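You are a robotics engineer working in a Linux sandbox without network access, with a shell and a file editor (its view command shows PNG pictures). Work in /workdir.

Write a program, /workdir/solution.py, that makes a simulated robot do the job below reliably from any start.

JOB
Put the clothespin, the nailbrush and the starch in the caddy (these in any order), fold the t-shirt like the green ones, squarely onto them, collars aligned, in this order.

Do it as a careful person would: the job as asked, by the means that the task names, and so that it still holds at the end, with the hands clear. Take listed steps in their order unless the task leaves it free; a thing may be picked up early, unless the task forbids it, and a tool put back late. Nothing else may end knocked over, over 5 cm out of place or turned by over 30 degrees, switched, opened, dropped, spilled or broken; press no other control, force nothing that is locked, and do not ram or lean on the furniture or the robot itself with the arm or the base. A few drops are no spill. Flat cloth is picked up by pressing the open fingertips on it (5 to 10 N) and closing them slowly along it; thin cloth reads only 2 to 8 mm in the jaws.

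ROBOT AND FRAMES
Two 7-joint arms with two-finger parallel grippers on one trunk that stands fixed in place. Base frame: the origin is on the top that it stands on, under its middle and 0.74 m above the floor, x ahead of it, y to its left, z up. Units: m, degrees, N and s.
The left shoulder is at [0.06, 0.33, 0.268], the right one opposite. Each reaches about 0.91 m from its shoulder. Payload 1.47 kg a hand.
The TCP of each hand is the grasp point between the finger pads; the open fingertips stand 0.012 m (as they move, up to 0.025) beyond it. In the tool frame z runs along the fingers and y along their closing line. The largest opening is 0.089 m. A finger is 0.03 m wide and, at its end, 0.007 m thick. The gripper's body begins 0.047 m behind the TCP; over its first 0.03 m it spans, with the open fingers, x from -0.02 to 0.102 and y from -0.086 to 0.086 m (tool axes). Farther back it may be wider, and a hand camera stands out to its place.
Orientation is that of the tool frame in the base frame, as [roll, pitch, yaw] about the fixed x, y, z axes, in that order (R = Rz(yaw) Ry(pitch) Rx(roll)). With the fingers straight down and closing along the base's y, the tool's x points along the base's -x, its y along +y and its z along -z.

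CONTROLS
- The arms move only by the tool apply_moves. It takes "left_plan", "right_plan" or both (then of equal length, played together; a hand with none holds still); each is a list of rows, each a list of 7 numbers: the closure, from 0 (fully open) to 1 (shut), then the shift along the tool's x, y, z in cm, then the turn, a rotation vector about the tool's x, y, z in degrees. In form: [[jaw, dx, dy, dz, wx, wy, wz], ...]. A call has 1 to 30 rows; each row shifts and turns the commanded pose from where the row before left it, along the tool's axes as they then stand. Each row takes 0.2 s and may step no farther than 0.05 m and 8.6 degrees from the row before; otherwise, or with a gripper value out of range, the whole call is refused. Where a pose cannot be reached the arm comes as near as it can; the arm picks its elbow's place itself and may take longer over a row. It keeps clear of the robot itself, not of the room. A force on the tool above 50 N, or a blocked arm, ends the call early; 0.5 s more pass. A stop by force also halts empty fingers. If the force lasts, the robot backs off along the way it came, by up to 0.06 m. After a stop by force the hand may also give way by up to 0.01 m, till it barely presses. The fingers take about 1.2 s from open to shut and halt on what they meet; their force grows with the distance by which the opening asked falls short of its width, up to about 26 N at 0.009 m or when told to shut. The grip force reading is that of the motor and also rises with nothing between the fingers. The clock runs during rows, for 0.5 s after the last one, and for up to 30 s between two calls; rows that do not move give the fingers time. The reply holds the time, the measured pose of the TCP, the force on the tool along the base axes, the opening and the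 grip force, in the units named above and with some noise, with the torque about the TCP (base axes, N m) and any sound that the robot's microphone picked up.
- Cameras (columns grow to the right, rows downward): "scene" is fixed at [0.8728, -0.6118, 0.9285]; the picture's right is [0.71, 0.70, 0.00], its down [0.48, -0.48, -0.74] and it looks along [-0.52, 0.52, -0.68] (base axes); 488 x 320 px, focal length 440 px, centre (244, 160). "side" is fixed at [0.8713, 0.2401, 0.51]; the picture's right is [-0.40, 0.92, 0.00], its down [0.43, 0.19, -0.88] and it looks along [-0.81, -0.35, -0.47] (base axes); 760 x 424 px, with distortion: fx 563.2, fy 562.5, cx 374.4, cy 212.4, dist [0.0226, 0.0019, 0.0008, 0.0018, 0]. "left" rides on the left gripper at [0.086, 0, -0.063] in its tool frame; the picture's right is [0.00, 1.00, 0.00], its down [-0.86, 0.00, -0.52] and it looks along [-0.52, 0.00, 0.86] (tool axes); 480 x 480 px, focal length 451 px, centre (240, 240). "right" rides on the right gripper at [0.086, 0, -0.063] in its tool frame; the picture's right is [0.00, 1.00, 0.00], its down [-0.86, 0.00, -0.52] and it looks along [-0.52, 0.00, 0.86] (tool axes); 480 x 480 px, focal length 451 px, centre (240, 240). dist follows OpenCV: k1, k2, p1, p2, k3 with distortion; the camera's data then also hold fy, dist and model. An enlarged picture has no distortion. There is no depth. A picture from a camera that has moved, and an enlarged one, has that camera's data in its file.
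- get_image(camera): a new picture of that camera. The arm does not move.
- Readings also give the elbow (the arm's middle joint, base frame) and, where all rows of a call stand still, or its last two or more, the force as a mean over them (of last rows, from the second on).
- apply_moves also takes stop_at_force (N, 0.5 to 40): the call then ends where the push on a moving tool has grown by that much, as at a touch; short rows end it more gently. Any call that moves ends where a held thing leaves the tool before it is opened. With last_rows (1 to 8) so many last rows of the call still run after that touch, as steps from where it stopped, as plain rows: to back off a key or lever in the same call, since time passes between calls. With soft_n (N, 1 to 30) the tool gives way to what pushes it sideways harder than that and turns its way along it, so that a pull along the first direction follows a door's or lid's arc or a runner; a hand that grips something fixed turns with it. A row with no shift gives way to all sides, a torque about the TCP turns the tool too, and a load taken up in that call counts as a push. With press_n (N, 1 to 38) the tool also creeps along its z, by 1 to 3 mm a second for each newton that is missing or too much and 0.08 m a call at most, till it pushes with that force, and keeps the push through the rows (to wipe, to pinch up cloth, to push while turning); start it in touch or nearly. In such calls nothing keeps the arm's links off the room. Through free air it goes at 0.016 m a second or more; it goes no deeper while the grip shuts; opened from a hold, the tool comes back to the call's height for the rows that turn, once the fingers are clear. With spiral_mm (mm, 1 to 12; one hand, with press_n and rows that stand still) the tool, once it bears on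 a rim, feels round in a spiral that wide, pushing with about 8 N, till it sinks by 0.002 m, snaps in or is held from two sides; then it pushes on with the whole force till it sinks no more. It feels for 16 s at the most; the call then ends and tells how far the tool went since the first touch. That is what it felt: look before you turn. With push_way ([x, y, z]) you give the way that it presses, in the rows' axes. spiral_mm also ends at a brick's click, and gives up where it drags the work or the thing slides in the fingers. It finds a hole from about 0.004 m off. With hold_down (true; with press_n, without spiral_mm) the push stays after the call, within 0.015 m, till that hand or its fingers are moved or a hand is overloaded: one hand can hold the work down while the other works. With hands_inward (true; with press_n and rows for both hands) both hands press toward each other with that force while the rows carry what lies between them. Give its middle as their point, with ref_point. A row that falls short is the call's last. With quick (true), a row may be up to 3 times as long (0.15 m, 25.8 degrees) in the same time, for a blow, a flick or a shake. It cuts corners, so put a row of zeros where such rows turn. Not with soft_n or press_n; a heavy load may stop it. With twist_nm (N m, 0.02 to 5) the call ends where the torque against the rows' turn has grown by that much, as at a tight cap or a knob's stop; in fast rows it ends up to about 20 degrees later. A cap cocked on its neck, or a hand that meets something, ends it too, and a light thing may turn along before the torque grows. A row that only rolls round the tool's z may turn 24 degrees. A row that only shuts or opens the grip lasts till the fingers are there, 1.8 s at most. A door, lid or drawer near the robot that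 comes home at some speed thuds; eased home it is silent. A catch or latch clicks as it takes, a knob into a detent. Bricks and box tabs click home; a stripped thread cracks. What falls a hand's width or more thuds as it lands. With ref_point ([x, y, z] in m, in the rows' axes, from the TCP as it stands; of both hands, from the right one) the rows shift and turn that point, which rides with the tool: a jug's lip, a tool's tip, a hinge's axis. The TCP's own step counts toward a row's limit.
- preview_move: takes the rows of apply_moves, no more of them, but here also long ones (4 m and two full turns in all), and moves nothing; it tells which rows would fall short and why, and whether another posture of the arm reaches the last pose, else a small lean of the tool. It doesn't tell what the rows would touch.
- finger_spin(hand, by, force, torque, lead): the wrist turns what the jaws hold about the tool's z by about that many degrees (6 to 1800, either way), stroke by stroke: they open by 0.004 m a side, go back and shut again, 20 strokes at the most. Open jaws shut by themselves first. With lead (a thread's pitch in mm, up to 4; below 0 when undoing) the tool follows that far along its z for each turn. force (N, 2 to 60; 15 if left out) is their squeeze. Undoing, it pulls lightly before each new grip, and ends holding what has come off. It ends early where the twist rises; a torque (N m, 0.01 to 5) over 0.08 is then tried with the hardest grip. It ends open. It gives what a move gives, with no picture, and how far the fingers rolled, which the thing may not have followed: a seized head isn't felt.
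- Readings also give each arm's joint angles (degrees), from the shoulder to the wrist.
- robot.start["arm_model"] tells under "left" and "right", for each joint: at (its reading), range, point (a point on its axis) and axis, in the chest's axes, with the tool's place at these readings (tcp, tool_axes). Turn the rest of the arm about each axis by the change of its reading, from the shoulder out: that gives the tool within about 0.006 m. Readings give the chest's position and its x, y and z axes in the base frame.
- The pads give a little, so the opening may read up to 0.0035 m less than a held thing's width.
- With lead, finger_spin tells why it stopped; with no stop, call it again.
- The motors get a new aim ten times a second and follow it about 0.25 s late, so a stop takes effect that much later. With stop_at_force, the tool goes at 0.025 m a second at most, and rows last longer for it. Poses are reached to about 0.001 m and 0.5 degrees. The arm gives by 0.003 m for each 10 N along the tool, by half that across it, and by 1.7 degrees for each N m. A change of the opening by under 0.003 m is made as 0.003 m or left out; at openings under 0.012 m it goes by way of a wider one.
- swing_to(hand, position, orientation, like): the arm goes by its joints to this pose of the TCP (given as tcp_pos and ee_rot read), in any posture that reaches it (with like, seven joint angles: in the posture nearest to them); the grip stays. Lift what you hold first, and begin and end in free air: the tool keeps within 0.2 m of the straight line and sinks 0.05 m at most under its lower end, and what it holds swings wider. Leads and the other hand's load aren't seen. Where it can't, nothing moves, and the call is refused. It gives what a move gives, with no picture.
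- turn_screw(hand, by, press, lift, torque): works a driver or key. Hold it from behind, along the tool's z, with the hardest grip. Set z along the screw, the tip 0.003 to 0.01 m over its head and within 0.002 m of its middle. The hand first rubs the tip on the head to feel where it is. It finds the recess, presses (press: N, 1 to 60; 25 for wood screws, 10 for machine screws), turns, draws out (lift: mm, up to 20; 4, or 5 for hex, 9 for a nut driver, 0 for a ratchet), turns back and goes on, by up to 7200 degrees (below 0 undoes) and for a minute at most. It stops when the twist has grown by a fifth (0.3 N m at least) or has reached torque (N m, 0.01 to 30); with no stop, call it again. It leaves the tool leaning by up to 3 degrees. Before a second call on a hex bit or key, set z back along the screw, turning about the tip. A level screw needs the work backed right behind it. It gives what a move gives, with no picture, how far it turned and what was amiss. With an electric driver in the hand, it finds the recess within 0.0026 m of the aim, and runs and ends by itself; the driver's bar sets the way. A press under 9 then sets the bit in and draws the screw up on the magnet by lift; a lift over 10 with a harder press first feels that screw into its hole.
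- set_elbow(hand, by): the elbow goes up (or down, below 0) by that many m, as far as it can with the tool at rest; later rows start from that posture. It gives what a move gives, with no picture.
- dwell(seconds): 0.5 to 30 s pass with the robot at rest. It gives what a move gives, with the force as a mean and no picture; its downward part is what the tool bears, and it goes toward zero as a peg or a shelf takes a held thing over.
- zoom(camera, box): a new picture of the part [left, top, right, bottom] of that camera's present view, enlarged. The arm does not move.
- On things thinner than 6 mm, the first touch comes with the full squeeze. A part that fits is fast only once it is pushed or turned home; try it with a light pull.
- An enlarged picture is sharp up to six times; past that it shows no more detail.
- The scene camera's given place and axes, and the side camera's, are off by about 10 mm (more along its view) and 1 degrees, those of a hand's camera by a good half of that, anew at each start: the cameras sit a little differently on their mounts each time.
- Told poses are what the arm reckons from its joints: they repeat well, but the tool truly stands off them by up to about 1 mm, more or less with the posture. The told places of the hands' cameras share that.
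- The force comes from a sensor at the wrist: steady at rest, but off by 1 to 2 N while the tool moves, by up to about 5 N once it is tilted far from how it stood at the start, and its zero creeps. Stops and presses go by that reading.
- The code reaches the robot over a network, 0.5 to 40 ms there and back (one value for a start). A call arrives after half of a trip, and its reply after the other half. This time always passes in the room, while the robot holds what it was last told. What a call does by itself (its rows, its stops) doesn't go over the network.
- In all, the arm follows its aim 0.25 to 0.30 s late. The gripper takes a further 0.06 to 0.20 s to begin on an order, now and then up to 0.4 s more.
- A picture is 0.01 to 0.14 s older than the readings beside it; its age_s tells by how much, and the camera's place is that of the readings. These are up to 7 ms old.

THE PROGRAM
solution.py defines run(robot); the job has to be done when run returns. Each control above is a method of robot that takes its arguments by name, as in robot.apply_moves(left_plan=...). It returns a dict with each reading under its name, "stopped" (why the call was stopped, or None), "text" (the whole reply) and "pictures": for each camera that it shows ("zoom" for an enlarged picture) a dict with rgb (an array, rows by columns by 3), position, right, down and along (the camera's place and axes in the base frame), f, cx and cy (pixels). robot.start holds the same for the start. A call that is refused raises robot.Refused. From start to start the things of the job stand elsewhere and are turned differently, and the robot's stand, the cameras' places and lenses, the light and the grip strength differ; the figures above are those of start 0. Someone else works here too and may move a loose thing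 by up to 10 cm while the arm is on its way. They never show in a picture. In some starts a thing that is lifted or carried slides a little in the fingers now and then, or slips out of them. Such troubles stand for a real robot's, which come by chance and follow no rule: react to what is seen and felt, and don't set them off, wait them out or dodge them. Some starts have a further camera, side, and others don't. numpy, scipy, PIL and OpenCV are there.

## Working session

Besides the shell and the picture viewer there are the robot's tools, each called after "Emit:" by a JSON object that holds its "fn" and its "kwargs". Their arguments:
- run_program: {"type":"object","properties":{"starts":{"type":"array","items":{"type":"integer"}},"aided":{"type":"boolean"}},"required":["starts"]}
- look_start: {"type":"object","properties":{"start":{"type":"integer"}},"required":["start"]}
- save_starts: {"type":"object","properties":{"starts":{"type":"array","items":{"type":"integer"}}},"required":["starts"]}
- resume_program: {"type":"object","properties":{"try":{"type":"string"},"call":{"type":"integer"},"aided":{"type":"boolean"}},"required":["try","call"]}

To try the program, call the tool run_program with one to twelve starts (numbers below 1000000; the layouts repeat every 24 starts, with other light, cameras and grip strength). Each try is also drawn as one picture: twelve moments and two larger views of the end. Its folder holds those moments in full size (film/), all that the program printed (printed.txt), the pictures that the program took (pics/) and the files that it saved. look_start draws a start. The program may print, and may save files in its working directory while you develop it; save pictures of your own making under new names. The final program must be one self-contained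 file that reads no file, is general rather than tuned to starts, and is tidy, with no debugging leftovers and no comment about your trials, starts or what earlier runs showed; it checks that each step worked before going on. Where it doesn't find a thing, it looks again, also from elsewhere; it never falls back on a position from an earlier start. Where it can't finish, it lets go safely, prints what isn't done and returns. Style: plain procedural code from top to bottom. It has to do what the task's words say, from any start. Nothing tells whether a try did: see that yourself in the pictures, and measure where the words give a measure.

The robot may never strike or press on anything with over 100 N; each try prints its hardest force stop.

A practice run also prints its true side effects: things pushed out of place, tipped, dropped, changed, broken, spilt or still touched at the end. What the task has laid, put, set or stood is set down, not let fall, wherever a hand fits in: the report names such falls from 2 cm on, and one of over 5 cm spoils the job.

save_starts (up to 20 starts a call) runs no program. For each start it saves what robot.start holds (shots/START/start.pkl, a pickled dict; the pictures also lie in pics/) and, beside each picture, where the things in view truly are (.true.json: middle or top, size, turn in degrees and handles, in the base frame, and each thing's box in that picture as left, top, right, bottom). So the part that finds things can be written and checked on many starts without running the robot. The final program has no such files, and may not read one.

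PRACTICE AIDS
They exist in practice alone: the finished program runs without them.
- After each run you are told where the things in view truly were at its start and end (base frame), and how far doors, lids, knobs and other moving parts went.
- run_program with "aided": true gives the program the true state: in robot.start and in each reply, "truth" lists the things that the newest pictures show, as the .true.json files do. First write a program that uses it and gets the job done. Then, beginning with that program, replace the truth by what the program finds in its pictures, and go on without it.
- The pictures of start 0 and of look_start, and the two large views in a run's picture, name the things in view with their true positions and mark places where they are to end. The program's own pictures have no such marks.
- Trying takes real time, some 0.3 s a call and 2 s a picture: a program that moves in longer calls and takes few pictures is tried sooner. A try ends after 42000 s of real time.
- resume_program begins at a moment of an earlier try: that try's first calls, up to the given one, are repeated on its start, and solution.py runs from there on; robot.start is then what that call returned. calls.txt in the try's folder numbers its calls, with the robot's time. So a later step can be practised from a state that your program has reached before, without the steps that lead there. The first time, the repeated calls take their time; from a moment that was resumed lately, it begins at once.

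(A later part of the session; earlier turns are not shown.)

```bash
cd /workdir; cat src/c_see.py src/e_shapes.py
```

```text
# ---------------------------------------------------------------- pictures

def table_colour(hand, colours):
    """The table's colour as this camera renders it: the commonest nearly grey one in all its pictures."""
    some = colours[::12, ::12].reshape(-1, 3)
    some = some[(np.abs(some[:, :2] - (-0.1, 0.1)).max(1) < 0.3) & (some[:, 2] > 4.2)]
    seen = state["greys"][hand] = np.vstack([state["greys"][hand], some])
    counts, reds, blues = np.histogram2d(*seen[:, :2].T, bins=24, range=((-0.4, 0.2), (-0.2, 0.4)))
    red, blue = np.unravel_index(cv2.GaussianBlur(counts, (0, 0), 1).argmax(), counts.shape)
    return np.median(seen[np.hypot(*(seen[:, :2] - (reds[red] + 0.012, blues[blue] + 0.012)).T) < 0.06], axis=0)


def colour_masks(hand, rgb):
    """Masks of the known colours, judged against the table's."""
    logs = np.log(cv2.GaussianBlur(np.float32(rgb), (0, 0), 0.8) + 2)
    colours = np.dstack([logs[..., 0] - logs[..., 1], logs[..., 2] - logs[..., 1], logs[..., 1]])
    red, blue, light = np.moveaxis(colours - table_colour(hand, colours), 2, 0)
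    masks = {
        "table": (np.hypot(red, blue) < 0.11) & (light > -0.5),
        "yellow": (blue < -0.66) & (red > 0.05) & (red < 0.6 - 0.6 * (blue + 1)) & (red < -0.6 * blue),
        "sun": (blue < -0.58) & (red > 0.7) & (red < -1.9 * blue),
        "teal": (red < -0.2) & (blue > -0.3) & (blue < -0.05),
        "pile": (red < -0.12) & (blue < -0.38),
        "caddy": (red > 0.72) & (blue > -0.5 * red) & (blue < -0.1),
        "starch": (blue + 0.6 * red > 0.075) & (red < 0.2) & (blue > 0.02),
        "starch in the shade": (blue + 0.6 * red > 0.075) & (red < 0.2) & (blue > 0.14),
        "clothespin": (red > 0.25) & (blue > -0.03 - 0.06 * red) & (light > -1.1),
        "nailbrush": (red > 0.2) & (blue < -0.22) & (blue < -0.6 * red) & (blue > -2 * red),
    }
    masks = {name: np.uint8(mask & (light > -1.9)) for name, mask in masks.items()}
    shirt = cv2.erode(masks["yellow"] | masks["sun"], np.ones((9, 9)))
    masks["nailbrush"] &= 1 - cv2.dilate(shirt, np.ones((19, 19)))  # the shirt's blurred edge has its colour
    return masks


def look(hand):
    view = dict(state["robot"].get_image(camera=hand)["pictures"][hand], hand=hand)
    view["masks"] = colour_masks(hand, view["rgb"])
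    return view


def look_down(hand, point, z):
    """A picture from straight above the point."""
    for yaw in sorted(bearing(hand, point) + np.arange(40, 321, 20), key=lambda yaw: abs(yaw - pose_now(hand)[3])):
        if in_reach(hand, eye_pose(hand, point, z, yaw)):
            travel(hand, eye_pose(hand, point, z, yaw))
            break
    return look(hand)


def camera(view, mount=None):
    """Place and axes of the view's camera, corrected for how it sits on its mount."""
    mount = state["mount"][view["hand"]] if mount is None else mount
    axes = np.array([view["right"], view["down"], view["along"]], float).T
    return np.array(view["position"]) + axes @ mount[:3], axes @ Rotation.from_rotvec(mount[3:]).as_matrix()


def pixel_rays(view, pixels):
    centre = np.array([view["cx"], view["cy"]]) - 0.5
    return np.column_stack([(pixels - centre) / view["f"], np.ones(len(pixels))])


def on_plane(view, pixels, z):
    place, axes = camera(view)
    rays = pixel_rays(view, pixels) @ axes.T
    return place[:2] + rays[:, :2] * (place[2] - z) / np.maximum(-rays[:, 2:], 0.05)


def share_of_table_round(view, contour):
    inner, outer = (cv2.drawContours(np.zeros_like(view["masks"]["table"]), [contour], 0, 1, t) for t in (9, 21))
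    cv2.drawContours(inner, [contour], 0, 1, -1)
    return view["masks"]["table"][outer > inner].sum() / max(1, (outer > inner).sum())


def outlines(view, mask, z, bridge=0.0, on_table=0.0):
    """Outlines of a mask's patches on the plane at height z, the largest first."""
    mask = cv2.medianBlur(mask, 3)
    size = 2 * int(bridge / 2 * view["f"] / (view["position"][2] - z)) + 1
    disc = cv2.getStructuringElement(cv2.MORPH_ELLIPSE, (size, size))
    contours, _ = cv2.findContours(cv2.morphologyEx(mask, cv2.MORPH_CLOSE, disc),
                                   cv2.RETR_EXTERNAL, cv2.CHAIN_APPROX_NONE)
    contours = [c for c in contours if len(c) > 30 and share_of_table_round(view, c) >= on_table]
    return sorted((on_plane(view, c[:, 0], z) for c in contours), key=area_of, reverse=True)


def find_thing(view, name, slack=0.02):
    """Middle and long axis of the patch that has this thing's colour and size, or None."""
    length, width, height = SIZE[name]
    z = height if name in ("caddy", "pile") else height / 2
    best = None
    bridges = {"clothespin": [0.004], "nailbrush": [0.016, 0.006]}.get(name, [0.016])
    masks = [mask for colour, mask in view["masks"].items() if colour.startswith(name)]
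    for outline in (found for mask in masks for gap in bridges for found in outlines(view, mask, z, gap, on_table=0.3)):
        axis = tightest_axis(outline)
        if name == "clothespin":
            hull = cv2.convexHull(np.float32(outline * 1000))
            m = cv2.moments(hull)
            axis = direction(np.degrees(np.arctan2(2 * m["mu11"], m["mu20"] - m["mu02"])) / 2)
        middle, a, b = box_along(outline, axis)
        misfit = max(abs(a - length), abs(b - width))
        if misfit < slack and area_of(outline) > 0.4 * length * width and distance(middle, MAST) > 0.1:
            best, slack = dict(middle=middle, axis=axis, outline=outline, misfit=misfit), misfit
    return best


def shirt_mask(view):
    return view["masks"]["yellow"] | view["masks"]["sun"] | view["masks"]["teal"]


def shirt_outline(view, z=0.004, bridge=0.006):
    found = outlines(view, shirt_mask(view), z, bridge)
    return found[0] if found and area_of(found[0]) > 0.004 else None


# ---------------------------------------------------------------- camera mounts

def plan_picture(view, corner, cell=0.0015, size=(800, 520)):
    """The view's fine detail as seen from above on a common grid, and the map from that grid to its pixels."""
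    place, axes = camera(view)
    lens = np.array([[view["f"], 0, view["cx"] - 0.5], [0, view["f"], view["cy"] - 0.5], [0, 0, 1]])
    grid = lens @ axes.T @ np.array([[0, cell, 0], [cell, 0, 0], np.append(corner, 0.02) - place]).T
    free = np.ones(view["rgb"].shape[:2], np.uint8)
    free[310:, :100] = free[310:, 380:] = 0
    free, grey = (cv2.warpPerspective(image, grid, size, flags=cv2.WARP_INVERSE_MAP | cv2.INTER_LINEAR)
                  for image in (free, np.log(np.float32(view["rgb"]).sum(2) + 30)))
    detail = cv2.GaussianBlur(grey, (0, 0), 0.8) - cv2.GaussianBlur(grey, (0, 0), 5)
    return detail, cv2.erode(free, np.ones((31, 31)), borderValue=0), grid


def matched_pixels(plan_a, plan_b, patch=10, search=18):
    """Pixels of the same spots in two views."""
    (a, free_a, grid_a), (b, free_b, grid_b) = plan_a, plan_b
    mask = np.pad((free_a & free_b)[30:-30, 30:-30], 30)
    corners = cv2.goodFeaturesToTrack(a, 60, 0.02, 7, mask=mask, blockSize=7)
    pairs, wide = [], patch + search
    for col, row in [] if corners is None else corners[:, 0].astype(int):
        fit = cv2.matchTemplate(b[row - wide:row + wide + 1, col - wide:col + wide + 1],
                                a[row - patch:row + patch + 1, col - patch:col + patch + 1], cv2.TM_CCOEFF_NORMED)
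        y, x = np.unravel_index(fit.argmax(), fit.shape)
        if fit[y, x] > 0.8 and 0 < min(x, y) and max(x, y) < 2 * search:
            fine = [(c - a_) / (4 * b_ - 2 * a_ - 2 * c + 1e-9) for a_, b_, c in (fit[y, x - 1:x + 2], fit[y - 1:y + 2, x])]
            pairs.append([grid_a @ [col, row, 1], grid_b @ [col + x - search + fine[0], row + y - search + fine[1], 1]])
    pairs = np.array(pairs).reshape(-1, 2, 3)
    return pairs[:, 0, :2] / pairs[:, 0, 2:], pairs[:, 1, :2] / pairs[:, 1, 2:]


def calibrate(views):
    """Find the mount errors of both hand cameras with which the rays to matched spots meet."""
    plans = [plan_picture(view, (-0.12, -0.6)) for view in views]
    matches = []
    for i, j in itertools.combinations(range(len(views)), 2):
        a, b = matched_pixels(plans[i], plans[j])
        matches.append((i, j, pixel_rays(views[i], a), pixel_rays(views[j], b)))
    usual = np.array([0.004, 0.004, 0.007, 0.009, 0.009, 0.009])

    def misses(errors):
        mounts = dict(zip(HANDS, errors.reshape(2, 6) * usual))
        cameras = [camera(view, mounts[view["hand"]]) for view in views]
        gaps = []
        for i, j, a, b in matches:
            across = np.cross(a @ cameras[i][1].T, b @ cameras[j][1].T)
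            gaps.append(across @ (cameras[i][0] - cameras[j][0]) / np.linalg.norm(across, axis=1) / 0.001)
        gaps = np.concatenate(gaps)
        return np.append(gaps / (1 + gaps ** 2) ** softness, errors)

    errors = np.zeros(12)
    for softness in (0.25, 0.4):
        errors = least_squares(misses, errors).x
    state["mount"] = dict(zip(HANDS, errors.reshape(2, 6) * usual))
    log("mount", {h: (m * [1000, 1000, 1000, 57, 57, 57]).round(1).tolist() for h, m in state["mount"].items()}, sum(len(m[2]) for m in matches))  # DEV


# ---------------------------------------------------------------- shapes of the shirt and the pile
# A frame is [x, y, angle]. A shirt's frame stands on the middle of its near end and points to the collar.

def mirrored(half):
    half = np.array(half)
    return np.vstack([half * (1, -1), half[::-1]])


FLAT = mirrored([(0, 0.156), (0.24, 0.161), (0.228, 0.2), (0.312, 0.253), (0.379, 0.135), (0.412, 0.066),
                 (0.425, 0.053), (0.414, 0.01)])
FOLDED = mirrored([(0, 0.084), (0.198, 0.092), (0.208, 0.06), (0.218, 0.05), (0.208, 0.01)])


def axes_of(frame):
    return np.array([direction(frame[2]), direction(frame[2] + 90)])


def placed(frame, points):
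    return frame[:2] + np.asarray(points) @ axes_of(frame)


def in_frame(frame, points):
    return (points - frame[:2]) @ axes_of(frame).T


def evenly(outline, step):
    """The outline, anticlockwise, as points at equal steps."""
    if cv2.contourArea(np.float32(outline), True) < 0:
        outline = outline[::-1]
    ring = np.vstack([outline, outline[:1]])
    gone = np.append(0, np.cumsum(np.linalg.norm(np.diff(ring, axis=0), axis=1)))
    return np.column_stack([np.interp(np.arange(0, gone[-1], step), gone, ring[:, k]) for k in (0, 1)])


def gaps_to(polygon, points):
    """Distances of the points from the polygon's edge."""
    edges = np.roll(polygon, -1, 0) - polygon
    offsets = points[:, None] - polygon
    share = np.clip((offsets * edges).sum(2) / ((edges ** 2).sum(1) + 1e-12), 0, 1)
    return np.linalg.norm(offsets - share[..., None] * edges, axis=2).min(1)


def depths_in(convex, points):
    """How deep the points lie in an anticlockwise convex polygon, below zero outside."""
    inward = np.array([left_of(unit(edge)) for edge in np.roll(convex, -1, 0) - convex])
    return (points @ inward.T - (convex * inward).sum(1)).min(1)


def fit_frame(outline, shape, guess):
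    """The frame near the guess in which the shape matches the outline, and the mean gap that is left."""
    points, frame = evenly(outline, 0.006), np.array(guess, float)
    for softness in (0.02, 0.004):
        frame = least_squares(lambda f: gaps_to(shape, in_frame(f, points)), frame, loss="cauchy",
                              f_scale=softness, x_scale=(0.01, 0.01, 3)).x
    return frame, gaps_to(shape, in_frame(frame, points)).mean()


def folded_frame(outline):
    """The frame of a folded shirt, told by the collar's two tips."""
    middle, axis = box_along(outline, tightest_axis(outline))[0], angle_of(tightest_axis(outline))
    guesses = [(*(middle - 0.109 * direction(turn)), turn) for turn in axis + np.arange(0, 360, 90)]
    return np.array(min(guesses, key=lambda guess: fit_frame(outline, FOLDED, guess)[1]))


def covered_share(outline, frame, along, across):
    """How much of a rectangle in the frame lies within the outline."""
    spots = placed(frame, list(itertools.product(np.linspace(*along, 14), np.linspace(*across, 14))))
    return np.mean([depth_in(outline, spot) > 0 for spot in spots])


def last_inside(outline, point, way):
    """Where the line from a point within the outline leaves it."""
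    while depth_in(outline, point) > 0:
        point = point + 0.001 * way
    return point


def neck_of(outline, frame):
    """The point midway between the collar's two tips, or None where they do not stand out."""
    local = in_frame(frame, evenly(outline, 0.001))
    acrosses = np.arange(-0.12, 0.1201, 0.002)
    reach = np.array([local[np.abs(local[:, 1] - across) < 0.004, 0].max(initial=-1) for across in acrosses])
    reach = np.maximum(reach, reach.max() - 0.04)
    rises = sum(np.roll(reach, 25 * side) - (np.roll(reach, 13 * side) + np.roll(reach, 35 * side)) / 2 for side in (1, -1))
    rises = np.where(np.abs(acrosses) < 0.051, gaussian_filter1d(rises, 1.5), 0)
    k = rises.argmax()
    return placed(frame, ((reach[k - 25] + reach[k + 25]) / 2, acrosses[k])) if rises[k] > 0.011 else None


def toward(frame, neck):
    """The frame turned so that it points at the neck."""
    return frame if neck is None else np.append(frame[:2], angle_of(neck - frame[:2]))


def on_near_end(outline, frame):
    """The frame moved to the middle of the outline's near end."""
    inside = placed(frame, (in_frame(frame, outline)[:, 0].min() + 0.05, 0))
    ahead, left = axes_of(frame)
    middle = (last_inside(outline, inside, left) + last_inside(outline, inside, -left)) / 2
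    ends = [last_inside(outline, middle + across * left, -ahead) for across in (-0.055, -0.03, 0.03, 0.055)]
    return np.append(np.mean(ends, axis=0), frame[2])


def inward_at(outline, tip):
    """The direction from a corner into the cloth, and the share of a small disc round it that is cloth."""
    disc = [radius * direction(turn) for radius in (0.012, 0.019, 0.025) for turn in range(0, 360, 6)]
    cloth = [step for step in disc if depth_in(outline, tip + step) > 0]
    return unit(np.sum(cloth, axis=0) if cloth else outline.mean(0) - tip), len(cloth) / len(disc)


def stitch_scores(view, points):
    """For points of an outline, a millimetre apart, how dark a line of stitches runs 12 mm inside it."""
    ahead = np.roll(points, -12, 0) - np.roll(points, 12, 0)
    inward = ahead[:, ::-1] * (-1, 1) / np.linalg.norm(ahead, axis=1)[:, None]
    band = points + np.arange(0, 0.02, 0.001)[:, None, None] * inward
    place, axes = camera(view)
    rays = (np.dstack([band, np.full(band.shape[:2], 0.004)]) - place) @ axes
    pixels = np.float32(rays[..., :2] / rays[..., 2:] * view["f"] + (view["cx"] - 0.5, view["cy"] - 0.5))
    light = cv2.remap(np.log(np.float32(view["rgb"][..., 1]) + 5), pixels, None, cv2.INTER_CUBIC)
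    light = uniform_filter1d(light, 50, axis=1, mode="wrap")
    return np.max([np.minimum(light[k - 5:k - 3].mean(0), light[k + 4:k + 6].mean(0)) - light[k - 1:k + 2].mean(0)
                   for k in range(9, 14)], axis=0)


def stitched_edges(view, outline):
    """The outline's runs without a sharp turn, anticlockwise, as (start, end, length, stitch score)."""
    points = evenly(gaussian_filter1d(outline, 1.5, axis=0, mode="wrap"), 0.001)
    scores, edges = stitch_scores(view, points), []
    corners = cv2.approxPolyDP(np.float32(points * 1000), 4, True)[:, 0] / 1000
    corners = sorted(np.linalg.norm(points - corner, axis=1).argmin() for corner in corners)
    for first, last in itertools.permutations(corners, 2):
        run = np.arange(first, last + len(points) * (last < first) + 1) % len(points)
        if 70 < len(run) < 335 and len(run) < 1150 * distance(points[first], points[last]):
            slopes = np.unwrap(angle_of((points[run[20:]] - points[run[:-20]]).T), period=360)
            if np.abs(slopes[20:] - slopes[:-20]).max() < 28 and np.ptp(slopes) < 50:
                edges.append((points[first], points[last], len(run) / 1000, np.median(scores[run][20:-20])))
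    return edges


def find_hem(view, outline):
    """The two ends of the hem where it is a part of the outline, or None."""
    hems = [(a, b) for a, b, length, score in stitched_edges(view, outline)
            if length > 0.25 and score > (0.018 if 0.295 < length < 0.325 else 0.03)]
    return max(hems, key=lambda ends: distance(*ends), default=None)


def corners_of(outline):
    return cv2.convexHull(cv2.approxPolyDP(np.float32(outline * 1000), 4, True))[:, 0] / 1000


def cuff_edges(view, outline):
    return [(a, b) for a, b, length, score in stitched_edges(view, outline) if length < 0.125 and 0.035 < score < 0.115]


def find_cuffs(view, outline):
    """The corner of a sleeve that sticks out and the corner farthest from it, which is the other cuff's, or None."""
    def hemmed_in(ends):
        frame, width = np.append(ends[0], angle_of(ends[1] - ends[0])), distance(*ends)
        return sum(covered_share(outline, frame, (start, start + 0.015), (0.015, 0.035)) for start in (-0.027, width + 0.012))

    cuff = min((ends for ends in cuff_edges(view, outline) if hemmed_in(ends) < 1.1), key=hemmed_in, default=())
    pairs = [pair for pair in itertools.product(cuff, corners_of(outline)) if distance(*pair) > 0.3]
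    return max(pairs, key=lambda pair: distance(*pair), default=None)


def free_corners(view, outline, favourite=None):
    """The outline's corners, first those that are sharp, belong to a cuff and lie near the right arm or a favourite."""
    cuff_ends = [end for ends in cuff_edges(view, outline) for end in ends]
    goal, cuff_bonus = (SHOULDER[RIGHT], 0.15) if favourite is None else (favourite, 0.4)
    return sorted(corners_of(outline), key=lambda corner: inward_at(outline, corner)[1] + 0.8 * distance(corner, goal)
                  - cuff_bonus * any(distance(corner, end) < 0.012 for end in cuff_ends))


def shows_print(view):
    return bool([found for found in outlines(view, view["masks"]["teal"], 0.004)
                 if area_of(found) > 0.002 and depth_in(shirt_outline(view), found.mean(0)) > 0])


# ---------------------------------------------------------------- room to work in

def table_outline(views):
    patches = [outlines(view, cv2.erode(view["masks"]["table"], np.ones((5, 5))), 0.0) for view in views]
    points = np.vstack([patch for found in patches for patch in found if area_of(patch) > 0.02])
    return cv2.approxPolyDP(cv2.convexHull(np.float32(points * 1000)), 3, True)[:, 0] / 1000


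def footprint(thing, name):
    corners = np.array([(1, 1), (-1, 1), (-1, -1), (1, -1)]) * SIZE[name][:2] / 2
    return placed(np.append(thing["middle"], angle_of(thing["axis"])), corners)


def robot_footprints():
    ring = np.array([direction(turn) for turn in range(0, 360, 20)])
    return [MAST + 0.05 * ring, *(base + 0.065 * ring for base in SHOULDER.values())]


def plan_room():
    """Where the spread shirt lies best, and the shift of the caddy that makes room for it."""
    table, bases = state["table"], np.array([SHOULDER[LEFT], SHOULDER[RIGHT]])
    fixed = [footprint(state["pile"], "pile"), *robot_footprints()]
    rim, caddy_rim = evenly(FLAT, 0.02), evenly(footprint(state["caddy"], "caddy"), 0.03)
    swept_area = np.vstack([rim, rim + (0.06, 0), *(rim[::3] * (1, share) for share in (0.2, 0.45, 0.7))])

    def faults(plan):
        caddy = footprint(state["caddy"], "caddy") + plan[3:]
        cloth, swept = placed(plan, rim), placed(plan, swept_area)
        hem = placed(plan, [(0.012, across) for across in (0.14, 0.06, -0.06, -0.14)])
        cuffs = placed(plan, [(0.3, 0.25), (0.3, -0.25)])
        return np.maximum(0, np.concatenate([
            depths_in(caddy, swept) + 0.03,
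            0.1 * (depths_in(caddy, swept) + 0.075),
            *(depths_in(obstacle, swept) + 0.02 for obstacle in fixed),
            *(3 * (depths_in(obstacle, caddy_rim + plan[3:]) + 0.025) for obstacle in fixed),
            3 * (0.015 - depths_in(table, caddy)),
            0.5 * (0.015 - depths_in(table, cloth)),
            3 * (0.03 - depths_in(table, np.vstack([hem, cuffs]))),
            4 * (0.13 - np.linalg.norm(hem - MAST, axis=1)),
            0.1 * (0.17 - np.linalg.norm(hem - MAST, axis=1)),
            2 * (0.16 - np.linalg.norm(hem[[0, -1]] - bases, axis=1)),
            [0.007 * abs(plan[2]), 0.15 * abs(plan[1]), 0.015 * np.linalg.norm(plan[3:])]]))

    fits = [least_squares(faults, (0.13, 0.01, 1, *shift), x_scale=(0.01, 0.01, 3, 0.01, 0.01), max_nfev=40)
            for shift in ((0, -0.01), (-0.05, -0.12), (0, -0.25))]
    plan = min(fits, key=lambda fit: fit.cost).x
    return plan[:3], plan[3:]
```

```bash
cd /workdir; cat src/f_cloth.py src/dev.py src/x014.py src/x013.py
```

```text
# ---------------------------------------------------------------- handling cloth

JAWS = 0.034  # the opening for a pinch
INSET = 0.014  # a pinch's middle lies this far inside the cloth's edge


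def holding(hand):
    return state["opening"][hand] == 0 and opening_of(hand) > 0.0005


def clear_of_things(point):
    """True where the fingers have room beside the caddy, the pile and the robot."""
    obstacles = [footprint(state["caddy"], "caddy"), footprint(state["pile"], "pile"), *robot_footprints()]
    return all(depth_in(obstacle, point) < -0.03 for obstacle in obstacles)


def pinch(poses, force=6):
    """Come down on the cloth from above, press the open fingertips on it and close them."""
    tips = [pose[:3] + TIP * fingers_of(pose) for pose in poses.values()]
    if not all(tip[2] > 0.045 or clear_of_things(tip) for tip in tips):
        raise NotDone("there is no room for the fingers")
    for hand in sorted(HANDS, key=lambda hand: hand in poses):
        if hand in poses:
            travel(hand, changed(poses[hand], 0.11))
        elif not holding(hand):
            park(hand)
    carry(poses)
    plans = {hand + "_plan": [[1 - pose[6] / MAX_OPENING] + [0] * 6] * 2 + [[1] + [0] * 6] for hand, pose in poses.items()}
    state["readings"] = state["robot"].apply_moves(**plans, press_n=force)
    state["opening"].update({hand: 0 for hand in poses})
    report(state["readings"], list(poses), 3)  # DEV
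    if not all(map(holding, poses)):
        release(poses)
        raise NotDone("a pinch missed the cloth")


def release(hands, shift=(0, 0)):
    """Open the fingers a little and draw them back out of the cloth."""
    if not hands:
        return
    opened = {hand: changed(pose_now(hand), opening=max(0.026, opening_of(hand) + 0.018)) for hand in hands}
    back = {hand: changed(pose, 0.03, shift=shift - 0.03 * fingers_of(pose)[:2])
            for hand, pose in opened.items()}
    move(opened, back, {hand: changed(pose, 0.08) for hand, pose in back.items()})


def put_down():
    """Lower what cloth the hands hold onto the working place, and let go."""
    hands = [hand for hand in HANDS if holding(hand)]
    for hand in HANDS:
        if hand not in hands:
            move({hand: changed(pose_now(hand), 0.06, max(0.026, state["opening"][hand]))})
            park(hand)
    if hands and max(tips_now(hand)[2] for hand in hands) > 0.04:
        for along, across, z in ((0.3, 0.04, 0.45), (0.2, -0.1 if len(hands) == 1 else 0.02, 0.06)):
            shift = placed(state["work"], (along, across)) - np.mean([tips_now(hand)[:2] for hand in hands], axis=0)
            move({hand: pose_at(hand, tips_now(hand)[:2] + shift, z, pose_now(hand)[3], 0, pose_now(hand)[4:6])
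                  for hand in hands})
    release(hands)


def fetch_shirt(outline):
    """Bring the shirt to the working place with the left hand, from the pile or from wherever it lies."""
    spots = [(corner + outline.mean(0)) / 2 for corner in evenly(outline, 0.02)]
    point = max(spots, key=lambda spot: depth_in(outline, spot))
    try:
        pinch({LEFT: pinch_pose(LEFT, point, 0.075, wound(LEFT, point, 240), 0.05)})
        carry({LEFT: pose_at(LEFT, point, 0.45, pose_now(LEFT)[3], 0)}, step=0.07)
    except NotDone as mishap:
        log("NOTDONE", mishap)  # DEV
        pass
    put_down()


def abreast(frame, along, z, span, lean=0):
    """Poses of both shut hands side by side across a frame, their cameras turned inward."""
    apart = np.clip(250 * (0.25 - span), 0, 20)
    return {hand: pose_at(hand, placed(frame, (along, side * span / 2)), z, frame[2] + 180 - 90 * side, 0,
                          (lean, -side * apart) @ axes_of(frame))
            for hand, side in zip(HANDS, (1, -1))}


def tension():
    pull = np.subtract(state["readings"]["right_ft_force"], state["readings"]["left_ft_force"])
    return pull @ unit(tips_now(LEFT) - tips_now(RIGHT)) / 2


def stretch(frame, along, z, span, most):
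    """Part the hands until the cloth between them is taut. Gives the span at which it just is."""
    slack = tension()
    while span < most:
        span = min(span + 0.03, most)
        carry(abreast(frame, along, z, span))
        if tension() > slack + 0.9:
            return span - 0.015
    return span


def overview():
    """A view from high above the working place, and the shirt's outline in it."""
    work = state["work"]
    if tips_now(LEFT)[0] > tips_now(RIGHT)[0] + 0.1:
        travel(LEFT, changed(pose_now(LEFT), shift=(0, max(0, 0.25 - tips_now(LEFT)[1]))))
    park(RIGHT)
    for across in (0.03, 0.3, -0.1):
        travel(LEFT, eye_pose(LEFT, placed(work, (0.24, across)), 0.66, work[2] + 90))
        view = look(LEFT)
        t = truth(); log("truth", t and (t["own_corners"], t["neck"], t["lies_open"], t["top_z"]))  # DEV
        if shirt_outline(view) is not None:
            return view, shirt_outline(view)
    raise NotDone("the t-shirt is not to be seen")


# ---------------------------------------------------------------- spreading the shirt

def trailing_cuff(view, low, way):
    """Where to pinch the end of a hanging shirt that trails on the table: the cuff lies on the print's side."""
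    outline, across = shirt_outline(view), -left_of(way)
    if outline is None or ((outline - low) @ way).max() < 0.03:
        raise NotDone("no end of the shirt trails on the table")
    tail, bias = evenly(outline, 0.002), 0.6
    marks = [patch for colour in ("teal", "sun") for patch in outlines(view, view["masks"][colour], 0.004)
             if depth_in(outline, patch.mean(0)) > -0.005]
    if marks:
        mark = np.average([patch.mean(0) for patch in marks], axis=0, weights=list(map(area_of, marks)))
        sides = (tail - mark)[np.abs((tail - mark) @ way) < 0.006] @ across
        bias = -1.3 if sides.min() + sides.max() > 0.02 else bias
    bias = V.pop("bias", bias)  # DEV
    tail = tail[(tail - low) @ way > 0.8 * min(0.1, ((tail - low) @ way).max())]
    tip = tail[np.argmax(tail @ (way + bias * across))]
    t = truth(); log("tail", tip.round(3), bias, t and t["own_corners"])  # DEV
    return tip + 0.016 * inward_at(outline, tip)[0]


def lay_between_hands(*lift):
    """Lift the shirt with both hands, stretch it and draw it onto the table toward the robot."""
    work = state["work"]
    carry(*lift, abreast(work, 0.39, 0.38, 0.31), step=0.08)
    span = stretch(work, 0.39, 0.38, 0.31, 0.5)
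    log("span", span)  # DEV
    carry(*(abreast(work, along, z, min(span, most)) for along, z, most in
            ((0.33, 0.29, 0.5), (0.19, 0.17, 0.37), (0.08, 0.07, 0.32), (0.035, 0.016, 0.28))))
    release(HANDS)


def lay_by_ends(outline, corner):
    """Hang the shirt by a corner and take its other end too. If these are the cuffs, that bares the hem."""
    work, inward = state["work"], inward_at(outline, corner)[0]
    point = corner + 0.016 * inward
    pinch({RIGHT: pinch_pose(RIGHT, point, 0.01, wound(RIGHT, point, angle_of(-inward)), JAWS)})
    top, middle, low = placed(work, [(0.26, 0.13), (0.255, 0.05), (0.245, -0.13)])
    way, yaw = unit(top - low), work[2] + 270
    carry({RIGHT: changed(pose_now(RIGHT), 0.15)}, {RIGHT: pose_at(RIGHT, top, 0.54, yaw, 0)}, step=0.1)
    carry({RIGHT: pose_at(RIGHT, middle, 0.43, yaw, 0)},
          {RIGHT: pose_at(RIGHT, low, 0.24, yaw, 0, 15 * way), LEFT: eye_pose(LEFT, top - 0.04 * way, 0.5, work[2] + 90)})
    point = trailing_cuff(look(LEFT), low, way)
    short = max(0, 0.17 - distance(point, low))
    carry({RIGHT: pose_at(RIGHT, low - short * way, 0.24 - short, yaw, 0, 25 * way)})
    pinch({LEFT: pinch_pose(LEFT, point, 0.008, angle_of(point - low + 0.1 * way), JAWS)})
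    lay_between_hands({LEFT: changed(pose_now(LEFT), 0.12, shift=0.04 * way)})


def lay_by_cuffs(outline, cuffs):
    """Take both cuffs where they lie, and lay the shirt down with its hem bare."""
    right, left = (cuff + 0.016 * inward_at(outline, cuff)[0] for cuff in sorted(cuffs, key=lambda cuff: cuff[1]))
    yaw = angle_of(left - right)
    pinch({LEFT: pinch_pose(LEFT, left, 0.01, yaw, JAWS), RIGHT: pinch_pose(RIGHT, right, 0.01, yaw + 180, JAWS)})
    lay_between_hands({hand: changed(pose_now(hand), 0.12) for hand in HANDS})


def lay_by_hem(outline, hem):
    """Hang the shirt by the hem's corners and draw it onto the table toward the robot, the collar trailing."""
    work, along = state["work"], unit(hem[1] - hem[0])
    covered = [distance(*hem) < 0.285 and inward_at(outline, end)[1] > 0.41 for end in hem]
    ends = [last_inside(outline, end + side * (0.018 + 0.027 * hidden) * along + 0.02 * left_of(along), -left_of(along))
            + 0.012 * left_of(along) for end, side, hidden in zip(hem, (1, -1), covered)]
    right, left = sorted(ends, key=lambda point: in_frame(work, point)[1])
    span = distance(left, right)
    taken = np.append((left + right) / 2, (angle_of(left - right) + 90 - work[2]) % 360 - 180 + work[2])
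    apart = np.clip(250 * (0.25 - span), 0, 20)
    pinch({LEFT: pinch_pose(LEFT, left, 0.006, taken[2] + 90, JAWS, -apart),
           RIGHT: pinch_pose(RIGHT, right, 0.006, taken[2] + 270, JAWS, -apart)})
    hung = np.append(placed(work, (0.555, 0)), work[2])
    carry(*(abreast(taken + (hung - taken) * share, 0, z, span)
            for share, z in ((0, 0.08), (0.25, 0.24), (0.6, 0.4), (1, 0.46))), step=0.07)
    if span < 0.262:
        span = stretch(hung, 0, 0.46, span, 0.278)
    carry(*(abreast(work, along, z, span, lean) for along, z, lean in
            ((0.505, 0.37, 0), (0.338, 0.22, 0), (0.15, 0.08, 5), (0.06, 0.03, 10), (0.02, 0.014, 10))))
    release(HANDS, -0.012 * direction(work[2]))


def flat_frame(outline):
    """The shirt's frame if its body lies spread out at the working place, else None, and whether all of it does."""
    frame, gap = fit_frame(outline, FLAT, state["work"])
    body = covered_share(outline, frame, (0.035, 0.35), (-0.135, 0.135))
    collar = covered_share(outline, frame, (0.35, 0.39), (-0.07, 0.07))
    shoulders = min(covered_share(outline, frame, (0.28, 0.345), (0.11 * side, 0.165 * side)) for side in (1, -1))
    log("flat", frame.round(3), "work", state["work"].round(3), "gap", round(gap, 4), "body", round(body, 2), "collar", round(collar, 2), "shoulders", round(shoulders, 2), neck_of(outline, frame))  # DEV
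    if distance(frame, state["work"]) > 0.06 or abs(frame[2] - state["work"][2]) > 15 or body < 0.92 or collar < 0.7:
        return None, False
    neck = neck_of(outline, frame)
    return toward(on_near_end(outline, frame), neck), neck is not None and body > 0.97 and shoulders > 0.85


def corner_to_hang_by(view, outline, failures, face_up_frame):
    """The corner for the right hand, or None. After failures it is also tried with the shirt's other end."""
    if face_up_frame is not None:
        return min(outline, key=lambda point: distance(point, placed(face_up_frame, FLAT[13])))
    favourite = placed(state["work"], (0.03, 0.16)) if failures % 3 == 2 else None
    corners = [corner for corner in free_corners(view, outline, favourite)
               if clear_of_things(corner) and distance(corner, SHOULDER[RIGHT]) < 0.71]
    return corners[failures // 3 % len(corners)] if corners else None


def hem_to_lay_by(view, outline, frame):
    """The ends of the hem as its stitches show them, or else as the spread body does, or None."""
    hem = find_hem(view, outline)
    if hem is None and frame is not None:
        return [last_inside(outline, placed(frame, (0.06, 0.13 * side)), direction(frame[2] + 180 - 25 * side))
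                for side in (1, -1)]
    return hem


def spread_shirt():
    """Lay the shirt out flat and face down at the working place. Gives its frame and outline."""
    holds = []
    for _ in range(14):
        tag(f"o{len(holds)}")  # DEV
        view, outline = overview()
        frame, all_out = flat_frame(outline)
        face_up = frame is not None and shows_print(view)
        if all_out and not face_up:
            return frame, outline
        if time.time() - state["t0"] > V["limit"]: raise SystemExit  # DEV
        hem = None if face_up or holds[-2:] == ["hem", "hem"] else hem_to_lay_by(view, outline, frame)
        cuffs = None if face_up or "cuffs" in holds[-2:] and holds[-1] != "ends" else find_cuffs(view, outline)
        holds.append("hem" if hem else "cuffs" if cuffs else "ends")
        tag(f"{holds[-1]}{len(holds) - 1}")  # DEV
        try:
            if hem:
                lay_by_hem(outline, hem)
            elif cuffs:
                lay_by_cuffs(outline, cuffs)
            else:
                corner = corner_to_hang_by(view, outline, holds.count("ends") - 1, frame if face_up else None)
                if corner is None:
                    fetch_shirt(outline)
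                else:
                    lay_by_ends(outline, corner)
        except NotDone as mishap:
            log("NOTDONE", mishap)  # DEV
            put_down()
    raise NotDone("the t-shirt does not come to lie flat")


# ---------------------------------------------------------------- folding

def fold_over(poses, landings, end_height, turns=(0, 0)):
    """Pinch the cloth with the hands in these poses and carry it on arcs to their landing points."""
    try:
        pinch(poses)
        legs = [{} for _ in range(7)]
        for hand, turn in zip(poses, turns):
            point, pose = tips_now(hand)[:2], pose_now(hand)
            way, radius = unit(landings[hand] - point), distance(point, landings[hand]) / 2
            for leg, share in zip(legs, np.linspace(0, 1, 8)[1:]):
                z = 0.008 + (end_height - 0.008) * share + 0.72 * radius * np.sin(np.pi * share)
                leg[hand] = pose_at(hand, point + radius * (1 - np.cos(np.pi * share)) * way, z, pose[3] + turn * share,
                                    0, pose[4:6] - share * (25 + pose[4:6] @ way) * way)
        carry(*legs)
    except NotDone as mishap:
        log("NOTDONE", mishap)  # DEV
        pass
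    release([hand for hand in poses if state["opening"][hand] == 0])


def fold_side(outline, frame, side):
    """Fold a side of the face-down shirt in, farther at the hem, whose flap will give. Gives the new outline."""
    far, near = HANDS[::side]
    for _ in range(4):
        local = in_frame(frame, outline) * (1, side)
        sleeve = local[np.argmax(local[:, 1] - (local[:, 0] < 0.22))]
        hem = in_frame(frame, last_inside(outline, placed(frame, (0.05, 0)), side * axes_of(frame)[1])) * (1, side)
        crease = 0.098 - 0.003 * side - np.clip(0.17 * (0.245 - sleeve[1]), 0, 0.009)
        arcs = {near: (hem - (0, INSET), (0.06, 2 * 0.082 - hem[1] + INSET)),
                far: (sleeve - (0, 0.017), (sleeve[0], 2 * crease - sleeve[1] + 0.017))}
        log("side", side, "hem", hem.round(3), "sleeve", sleeve.round(3), "crease", round(crease, 3))  # DEV
        arcs = {hand: placed(frame, np.array(arc) * (1, side)) for hand, arc in arcs.items() if arc[0][1] > 0.103}
        if not arcs:
            return outline
        fold_over({hand: pinch_pose(hand, arc[0], 0.006, frame[2] + 180, JAWS) for hand, arc in arcs.items()},
                  {hand: arc[1] for hand, arc in arcs.items()}, 0.016)
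        outline = overview()[1]
        if covered_share(outline, frame, (0.04, 0.36), (-0.055, 0.055)) < 0.95:
            raise NotDone("the t-shirt has slipped out of shape")
        local = in_frame(toward(frame, neck_of(outline, frame)), evenly(outline, 0.002))  # DEV
        bins = [local[np.abs(local[:, 0] - s) < 0.02, 1] for s in np.arange(0.03, 0.4, 0.04)]  # DEV
        log("strip", toward(frame, neck_of(outline, frame)).round(3), "s", local[:, 0].min().round(3), local[:, 0].max().round(3), [(int(b.min() * 1000), int(b.max() * 1000)) for b in bins if len(b)])  # DEV
    raise NotDone("a side of the t-shirt does not stay folded in")


def fold_across(outline, frame):
    """Fold the hem's end of the strip over toward the collar. Gives the outline that it then has."""
    for _ in range(3):
        local, poses, landings = in_frame(frame, outline), {}, {}
        for hand, side in zip(HANDS, (1, -1)):
            inward = direction(-45 * side)
            point = local[np.argmin(local @ inward)] + 0.019 * inward
            poses[hand] = pinch_pose(hand, placed(frame, point), 0.008, frame[2] + 180 + 52 * side, JAWS, 15)
            landings[hand] = placed(frame, (2 * (local[:, 0].max() - 0.237) - point[0], point[1]))
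            log("corner", point.round(3))  # DEV
        fold_over(poses, landings, 0.022, (35, -35))
        outline = shirt_outline(overview()[0], 0.01)
        _, length, width = box_along(outline, direction(frame[2]))
        log("bundle", round(length, 3), round(width, 3), round(area_of(outline) / length / width, 3))  # DEV
        if length < 0.38:
            break
    if not (0.19 < length < 0.24 and 0.165 < width < 0.205 and area_of(outline) > 0.82 * length * width):
        raise NotDone("the folded t-shirt is not of the pile's size")
    return outline


def fold_shirt():
    """Spread and fold the shirt at the working place. Gives its frame, on the spine, and its outline."""
    frame, outline = spread_shirt()
    for side in (1, -1):
        tag(f"side{(3 - side) // 2}")  # DEV
        outline = fold_side(outline, frame, side)
        neck = neck_of(outline, frame)
        if neck is None:
            raise NotDone("the collar does not show")
        frame = toward(frame, neck)
    tag("cross")  # DEV
    frame = toward(on_near_end(outline, frame), neck)
    outline = fold_across(outline, frame)
    return toward(on_near_end(outline, frame), neck), outline
import os, pickle, time, traceback
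def log(*a):
    with open('log.txt','a') as f: print(*a,file=f)
def startno(): return int(os.getcwd().split('start')[-1].split('_')[0])
def truth(name='yellow t-shirt'):
    return state.setdefault('truth',{}).get(name)
def keep_truth(r):
    for t in r.get('truth') or []: state.setdefault('truth',{})[t['name']]=t
    g=[(t['centre'],t['yaw']) for t in r.get('truth') or [] if 'green' in t['name']]
    if g: state['greens']=g
def report(r,hs,n):
    t=time.time(); dt=t-state.get('clock',t); state['clock']=t
    log(f"  [{state.get('tag','')}] rows {n} t {r['time_s']} real {dt:.0f}",*[f"{h[0]} {tips_now(h).round(3).tolist()} {pose_now(h)[3:6].round().astype(int).tolist()} F{r[h+'_ft_force']} o{r[h+'_opening']} g{r[h+'_gripper_force']} e{r[h+'_elbow'][0]:.2f}" for h in hs],r['stopped'] or '',*[l[:260] for l in r['text'].split('\n') if 'short' in l or 'sound' in l.lower()])
def save(r,name):
    state['n']=state.get('n',0)+1
    pickle.dump(dict(r,state={k:v for k,v in state['readings'].items() if k not in('pictures','truth','arm_model')},mount=state['mount']),open(f"{state['n']:02d}_{state.get('tag','')}_{name}.pkl",'wb'))
def look(hand):
    r=state['robot'].get_image(camera=hand); keep_truth(r); save(r,hand)
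    view=dict(r['pictures'][hand],hand=hand); view['masks']=colour_masks(hand,view['rgb']); return view
def watch(c,half,name=''):
    for cam in ('scene','side'):
        p=state['robot'].start['pictures'].get(cam)
        if p is None: continue
        d=np.array(c)-p['position']; z=d@p['along']; u=d@p['right']/z*p['f']+p['cx']; v=d@p['down']/z*p['f']+p['cy']; k=half/z*p['f']
        H,W=p['rgb'].shape[:2]; box=[int(max(0,u-k)),int(max(0,v-k)),int(min(W,u+k)),int(min(H,v+k))]
        if box[2]-box[0]>20 and box[3]-box[1]>20:
            try: r=state['robot'].zoom(camera=cam,box=box); keep_truth(r); save(r,name+cam)
            except state['robot'].Refused as e: log('refused',e)
def tag(t): state['tag']=t
V = {}
def variants(robot):
    keep_truth(robot.start); k = startno() // 24 % 4; state["t0"] = time.time()
    V.update(limit=13500, redo=k != 3, keep=True)
    if k == 3: V["bias"] = -1.3
    log(k, V)
def variants(robot):
    keep_truth(robot.start); k = startno() // 24 % 12; state["t0"] = time.time()
    V.update(limit=4800, redo=False, hem=(0.078, 0.086)[k % 2])
    V.update([dict(inset=0.013, jaws=0.046, gather=0.035), dict(inset=0.009, jaws=0.038, gather=0.03)][k // 2 % 2])
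    log(k, V)
```

```bash
cd /workdir; cat src/g_pile.py src/h_run.py; cat b.sh build.sh
```

```text
# ---------------------------------------------------------------- onto the pile

PILE_TOP = 0.042
PUSH_JAWS = 0.07


def follow_pile(near, covered):
    """Find the pile again close to a point, with the shirt on it or without. Gives the view."""
    view = look_down(LEFT, near, 0.5)
    mask = view["masks"]["pile"] | (shirt_mask(view) if covered else 0)
    patches = [patch for patch in outlines(view, mask, SIZE["pile"][2], bridge=0.016) if area_of(patch) > 0.025]
    if not patches:
        look_at_pile(PILE_LOOKOUTS)
        return view
    outline, before = min(patches, key=lambda patch: distance(patch.mean(0), near)), state["pile"]["frame"][2]
    angle = before + (angle_of(tightest_axis(outline)) - before + 45) % 90 - 45
    middle = box_along(outline, direction(angle))[0]
    state["pile"] = dict(middle=middle, axis=direction(angle), frame=np.append(middle - 0.109 * direction(angle), angle))
    log("pile now", middle.round(3), round(angle, 1), "aim", np.round(near, 3), state.get("greens"))  # DEV
    return view


def push_pose(middle, facing, depth, slant, flip, tilt):
    """The left hand's pose with both fingertips against a side of the pile, or None where it has no such pose."""
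    point = middle - direction(facing + slant) * (depth / 2 + 0.017) / np.cos(np.radians(slant))
    cramped = np.clip(0.225 - distance(point, SHOULDER[LEFT]), 0, 0.03) * unit(point - SHOULDER[LEFT])
    point = point + 0.5 * (cramped @ direction(facing + 90)) * direction(facing + 90)
    yaw, lean = wound(LEFT, point, facing + flip), tilt * direction(facing) - 200 * cramped
    try:
        pose = pose_at(LEFT, point, -0.002, yaw, PUSH_JAWS, lean, leeway=6)
    except NotDone:
        return None
    rise = np.abs(direction(yaw - angle_of(pose[4:6]))) @ (0.015, 0.042) * np.sin(np.radians(np.hypot(*pose[4:6])))
    return changed(pose, rise) if 15 < yaw - bearing(LEFT, point) < 345 else None


def next_push(target, heading, obstacles, tilt, failed):
    """The first of a few straight pushes that take the pile to the target: its kind, its poses and the pile's shift."""
    pile = state["pile"]
    rim = evenly(footprint(pile, "pile"), 0.015) - pile["middle"]
    steered = pile["frame"][2] + np.clip((heading - pile["frame"][2] + 180) % 360 - 180, -6, 6) - 2

    def crowding(middle):
        return max(0.06 - depth_in(state["table"], middle),
                   *(depths_in(obstacle, rim + middle).max() + 0.02 for obstacle in obstacles))

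    allowed, order = max(0.0, crowding(pile["middle"])) + 0.002, itertools.count()
    queue, seen = [(0.0, 0, 0.0, pile["middle"], None)], set()
    while queue and len(seen) < 300:
        _, _, cost, middle, first = heapq.heappop(queue)
        if first and distance(middle, target) <= 0.018:
            return first
        if tuple(middle // 0.035) in seen:
            continue
        seen.add(tuple(middle // 0.035))
        for side, slant, flip in itertools.product(range(4), (0, -7, 7, -15, 15), (0, 180)):
            facing, poses = steered + 90 * side, []
            for length in np.arange(-0.03, 0.42, 0.015):
                shift = length * direction(facing + slant)
                poses.append(push_pose(middle + shift, facing, SIZE["pile"][side % 2], slant, flip, tilt))
                if poses[-1] is None or length > 0.01 and crowding(middle + shift) > allowed:
                    break
                if length > 0.01:
                    spent = cost + 1 + 0.005 * abs(slant) + length + (0 if first else 0.7 * failed.count((side, flip)))
                    spent += 20 * max(0, 0.21 - distance(poses[0], SHOULDER[LEFT]))
                    left = distance(middle + shift, target)
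                    heapq.heappush(queue, (spent + (left > 0.018) + 2 * left, next(order), spent, middle + shift,
                                           first or ((side, flip), poses[:], shift)))
    raise NotDone("there is no way to push the pile")


def push(poses, way):
    """Bring the fingers down beside the pile and go through the poses. True if nothing stopped them."""
    if not travel(LEFT, changed(poses[0], 0.13)):
        return False
    move({LEFT: changed(poses[0], 0.05)})
    move({LEFT: poses[0]}, stop_at_force=6)
    raised = pose_now(LEFT)[2] - poses[0][2]
    pushed = raised < 0.012 and move(*({LEFT: changed(pose, raised * (raised > 0.002))} for pose in poses[1:]))
    move({LEFT: changed(pose_now(LEFT), 0.004, shift=-0.025 * way)})
    return pushed


def push_pile(target, heading, bundle=None):
    """Slide the pile over the table to the target, past the folded shirt or else with the shirt on it."""
    covered, failed = bundle is None, []
    obstacles = robot_footprints() + ([] if covered else [bundle])
    for _ in range(8):
        if distance(state["pile"]["middle"], target) < 0.027:
            return
        t0 = time.time()  # DEV
        kind, poses, shift = next_push(target, heading, obstacles, 18 if covered else 0, failed)
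        log("push", shift.round(3), round((angle_of(shift) - state["pile"]["frame"][2]) % 360), round(time.time() - t0, 1))  # DEV
        if not push(poses, unit(shift)):
            failed.append(kind)
        follow_pile(state["pile"]["middle"] + shift, covered)
    raise NotDone("the pile does not slide to its place")


def spine_poses(frame, z, lean=0):
    """Poses of both shut hands close together across a frame, leaning apart."""
    return {hand: pose_at(hand, placed(frame, (0, across)), z, frame[2] + 270, 0, (-lean, -tilt) @ axes_of(frame))
            for hand, (across, tilt) in SPINE_GRIPS.items()}


SPINE_GRIPS = {LEFT: (0.07, 8), RIGHT: (-0.07, -12)}  # each hand's place across the shirt, and its tilt


def lay_on_pile(frame, outline):
    """Hang the folded shirt from its spine and lay it on the pile like a page, so that its front comes up."""
    pinch({hand: pinch_pose(hand, placed(frame, (0.012, across)), 0.014, frame[2] + 270, 0.044, tilt)
           for hand, (across, tilt) in SPINE_GRIPS.items()}, force=8)
    length = in_frame(frame, outline)[:, 0].max()
    hang = length - 0.034
    end = np.append(placed(state["pile"]["frame"], (0.099 + length / 2 - hang, 0)), state["pile"]["frame"][2] % 360 - 181.8)
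    log("lay", frame.round(3), round(length, 3), end.round(3))  # DEV

    def shifted(start, along):
        return np.append(placed(start, (along, 0)), start[2])

    lifted, above = shifted(frame, 0.11), shifted(end, -hang - 0.005)
    carry(spine_poses(shifted(frame, 0.037), 0.08),
          *(spine_poses(lifted + (above - lifted) * share, PILE_TOP + hang + 0.04) for share in np.linspace(0, 1, 5)))
    watch([*above[:2], 0.17], 0.2, "over")  # DEV
    carry(*(spine_poses(end + (above - end) * share, PILE_TOP + 0.016 + rise * hang, lean) for share, rise, lean in
            ((0.96, 0.85, 3), (0.72, 0.62, 11), (0.36, 0.32, 20), (0.11, 0.1, 25), (0, 0, 28))), step=0.03)
    release(HANDS)
    park(RIGHT)


def fault_on_pile():
    """What is amiss with the shirt on the pile, or None."""
    frame = state["pile"]["frame"]
    view = look_down(LEFT, state["pile"]["middle"], 0.5)
    outline = shirt_outline(view, PILE_TOP + 0.016, bridge=0.045)
    watch([*state["pile"]["middle"], 0.04], 0.17, "res")  # DEV
    if outline is None or not shows_print(view):
        return "the t-shirt's front does not show on the pile"
    local, neck = in_frame(frame, evenly(outline, 0.002)), neck_of(outline, frame)
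    beyond = np.array([FOLDED.min(0) - local.min(0), local.max(0) - FOLDED.max(0)]) - (0.005, 0.002)
    sides = [side * local[(side * local[:, 1] > 0) & (np.abs(local[:, 0] - 0.1) < 0.085), 1] for side in (1, -1)]
    log("result", beyond.round(3).tolist(), "fill", round(area_of(outline) / np.prod(np.ptp(local, axis=0)), 3), "neck", neck is not None and in_frame(frame, neck).round(3), "out", [len(s) and float(round(s.max() - np.median(s), 3)) for s in sides])  # DEV
    if max(np.abs(beyond).max(), np.abs(beyond.sum(0)).max()) > 0.024:
        return "the t-shirt's edges are off the pile's"
    if area_of(outline) < 0.8 * np.prod(np.ptp(local, axis=0)) or any(side.max() - np.median(side) > 0.017 for side in sides):
        return "the t-shirt is not square"
    if neck is None or abs(in_frame(frame, neck)[1]) > 0.022:
        return "the t-shirt's collar is not in the middle"
    return None


# ---------------------------------------------------------------- the job

def bring_pile(frame, outline):
    """Only the left hand reaches the pile where it stands, so slide it next to the folded shirt."""
    look_at_pile([state["pile"]["middle"], *PILE_LOOKOUTS])
    pile = state["pile"]
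    state.setdefault("pile home", (pile["middle"], pile["frame"][2]))
    breadth = (footprint(pile, "pile") - pile["middle"])[:, 1].max()
    bundle = footprint(dict(middle=placed(frame, (0.11, 0)), axis=direction(frame[2])), "pile")
    push_pile(np.array([0.385, outline[:, 1].max() + 0.07 + breadth]), 180, bundle)


def clear_pile():
    """Take the shirt off the pile if it lies there, and slide the pile back to where it stood."""
    put_down()
    if "pile home" in state:
        outline = overview()[1]
        for _ in range(3):
            if depths_in(footprint(state["pile"], "pile"), outline).max() < 0:
                break
            fetch_shirt(outline)
            outline = overview()[1]
        look_at_pile([state["pile"]["middle"], *PILE_LOOKOUTS])
        push_pile(*state["pile home"], evenly(cv2.convexHull(np.float32(outline))[:, 0], 0.03))


def stack_shirt():
    """Fold the shirt onto the pile, anew where it comes out badly. Gives what is amiss in the end, or None."""
    for tries_left in (2, 1, 0):
        try:
            frame, outline = fold_shirt()
            watch([*outline.mean(0), 0.02], 0.17)  # DEV
            tag("dock")  # DEV
            bring_pile(frame, outline)
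            tag("lay")  # DEV
            lay_on_pile(frame, outline)
        except NotDone as mishap:
            log("NOTDONE", mishap)  # DEV
            fault = str(mishap)
        else:
            fault = fault_on_pile()
            log("fault", fault)  # DEV
            fault = "forced" if V.pop("redo", False) else None if V.get("keep") else fault  # DEV
            if fault is None or tries_left == 0:
                tag("home")  # DEV
                push_pile(*state["pile home"])
                return fault
        tag("undo")  # DEV
        clear_pile()
    return fault


def let_go():
    """Lower whatever the hands still hold until it bears, and take them out of the way."""
    for hand in HANDS:
        if opening_of(hand) > state["opening"][hand] + 0.002:
            move({hand: changed(pose_now(hand), -tips_now(hand)[2])}, stop_at_force=5)
            release([hand])
        park(hand)


def attempt(step, *arguments):
    """Do a step. Gives what is amiss after it, or None."""
    try:
        return step(*arguments)
    except (NotDone, state["robot"].Refused) as mishap:
        log(traceback.format_exc())  # DEV
        let_go()
        return str(mishap)
    except (Exception, SystemExit):  # DEV
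        log(traceback.format_exc())  # DEV
        state["stop"] = True; return "dev"  # DEV


def make_room():
    state["work"], shift = plan_room()
    log("room", state["work"].round(3), shift.round(3))  # DEV
    slide_caddy(state["caddy"]["middle"] + shift)


def run(robot):
    state.clear()
    state.update(robot=robot, readings=robot.start, opening={hand: MAX_OPENING for hand in HANDS},
                 mount={hand: np.zeros(6) for hand in HANDS}, greys={hand: np.zeros((0, 3)) for hand in HANDS})
    variants(robot)  # DEV
    tag("survey")  # DEV
    fault = attempt(survey)
    tag("items")  # DEV
    fault = fault or attempt(fill_caddy)
    if fault:
        print(f"Not done: the caddy is not filled and the t-shirt is not folded, since {fault}.")
        return
    home = state["caddy"]["middle"]
    tag("room")  # DEV
    fault = attempt(make_room) or attempt(stack_shirt)
    if fault:
        print(f"Not done: the t-shirt does not lie neatly on the pile in its place, since {fault}.")
    tag("back")  # DEV
    if state.get("stop"): return  # DEV
    if not fault: fault_on_pile()  # DEV
    park(LEFT)
    fault = attempt(slide_caddy, home)
    if fault:
        print(f"Not done: the caddy is not back in its place, since {fault}.")
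    park(RIGHT)
#!/bin/bash
cd /workdir; ./build.sh solution.py a_head.py b_move.py c_see.py e_shapes.py d_items.py f_cloth.py g_pile.py dev.py "$@"; python3 -c "import ast;ast.parse(open('/workdir/solution.py').read())"
#!/bin/bash
# usage: build.sh out part...
out=$1; shift; (cd /workdir/src; cat "$@") > /workdir/$out
```

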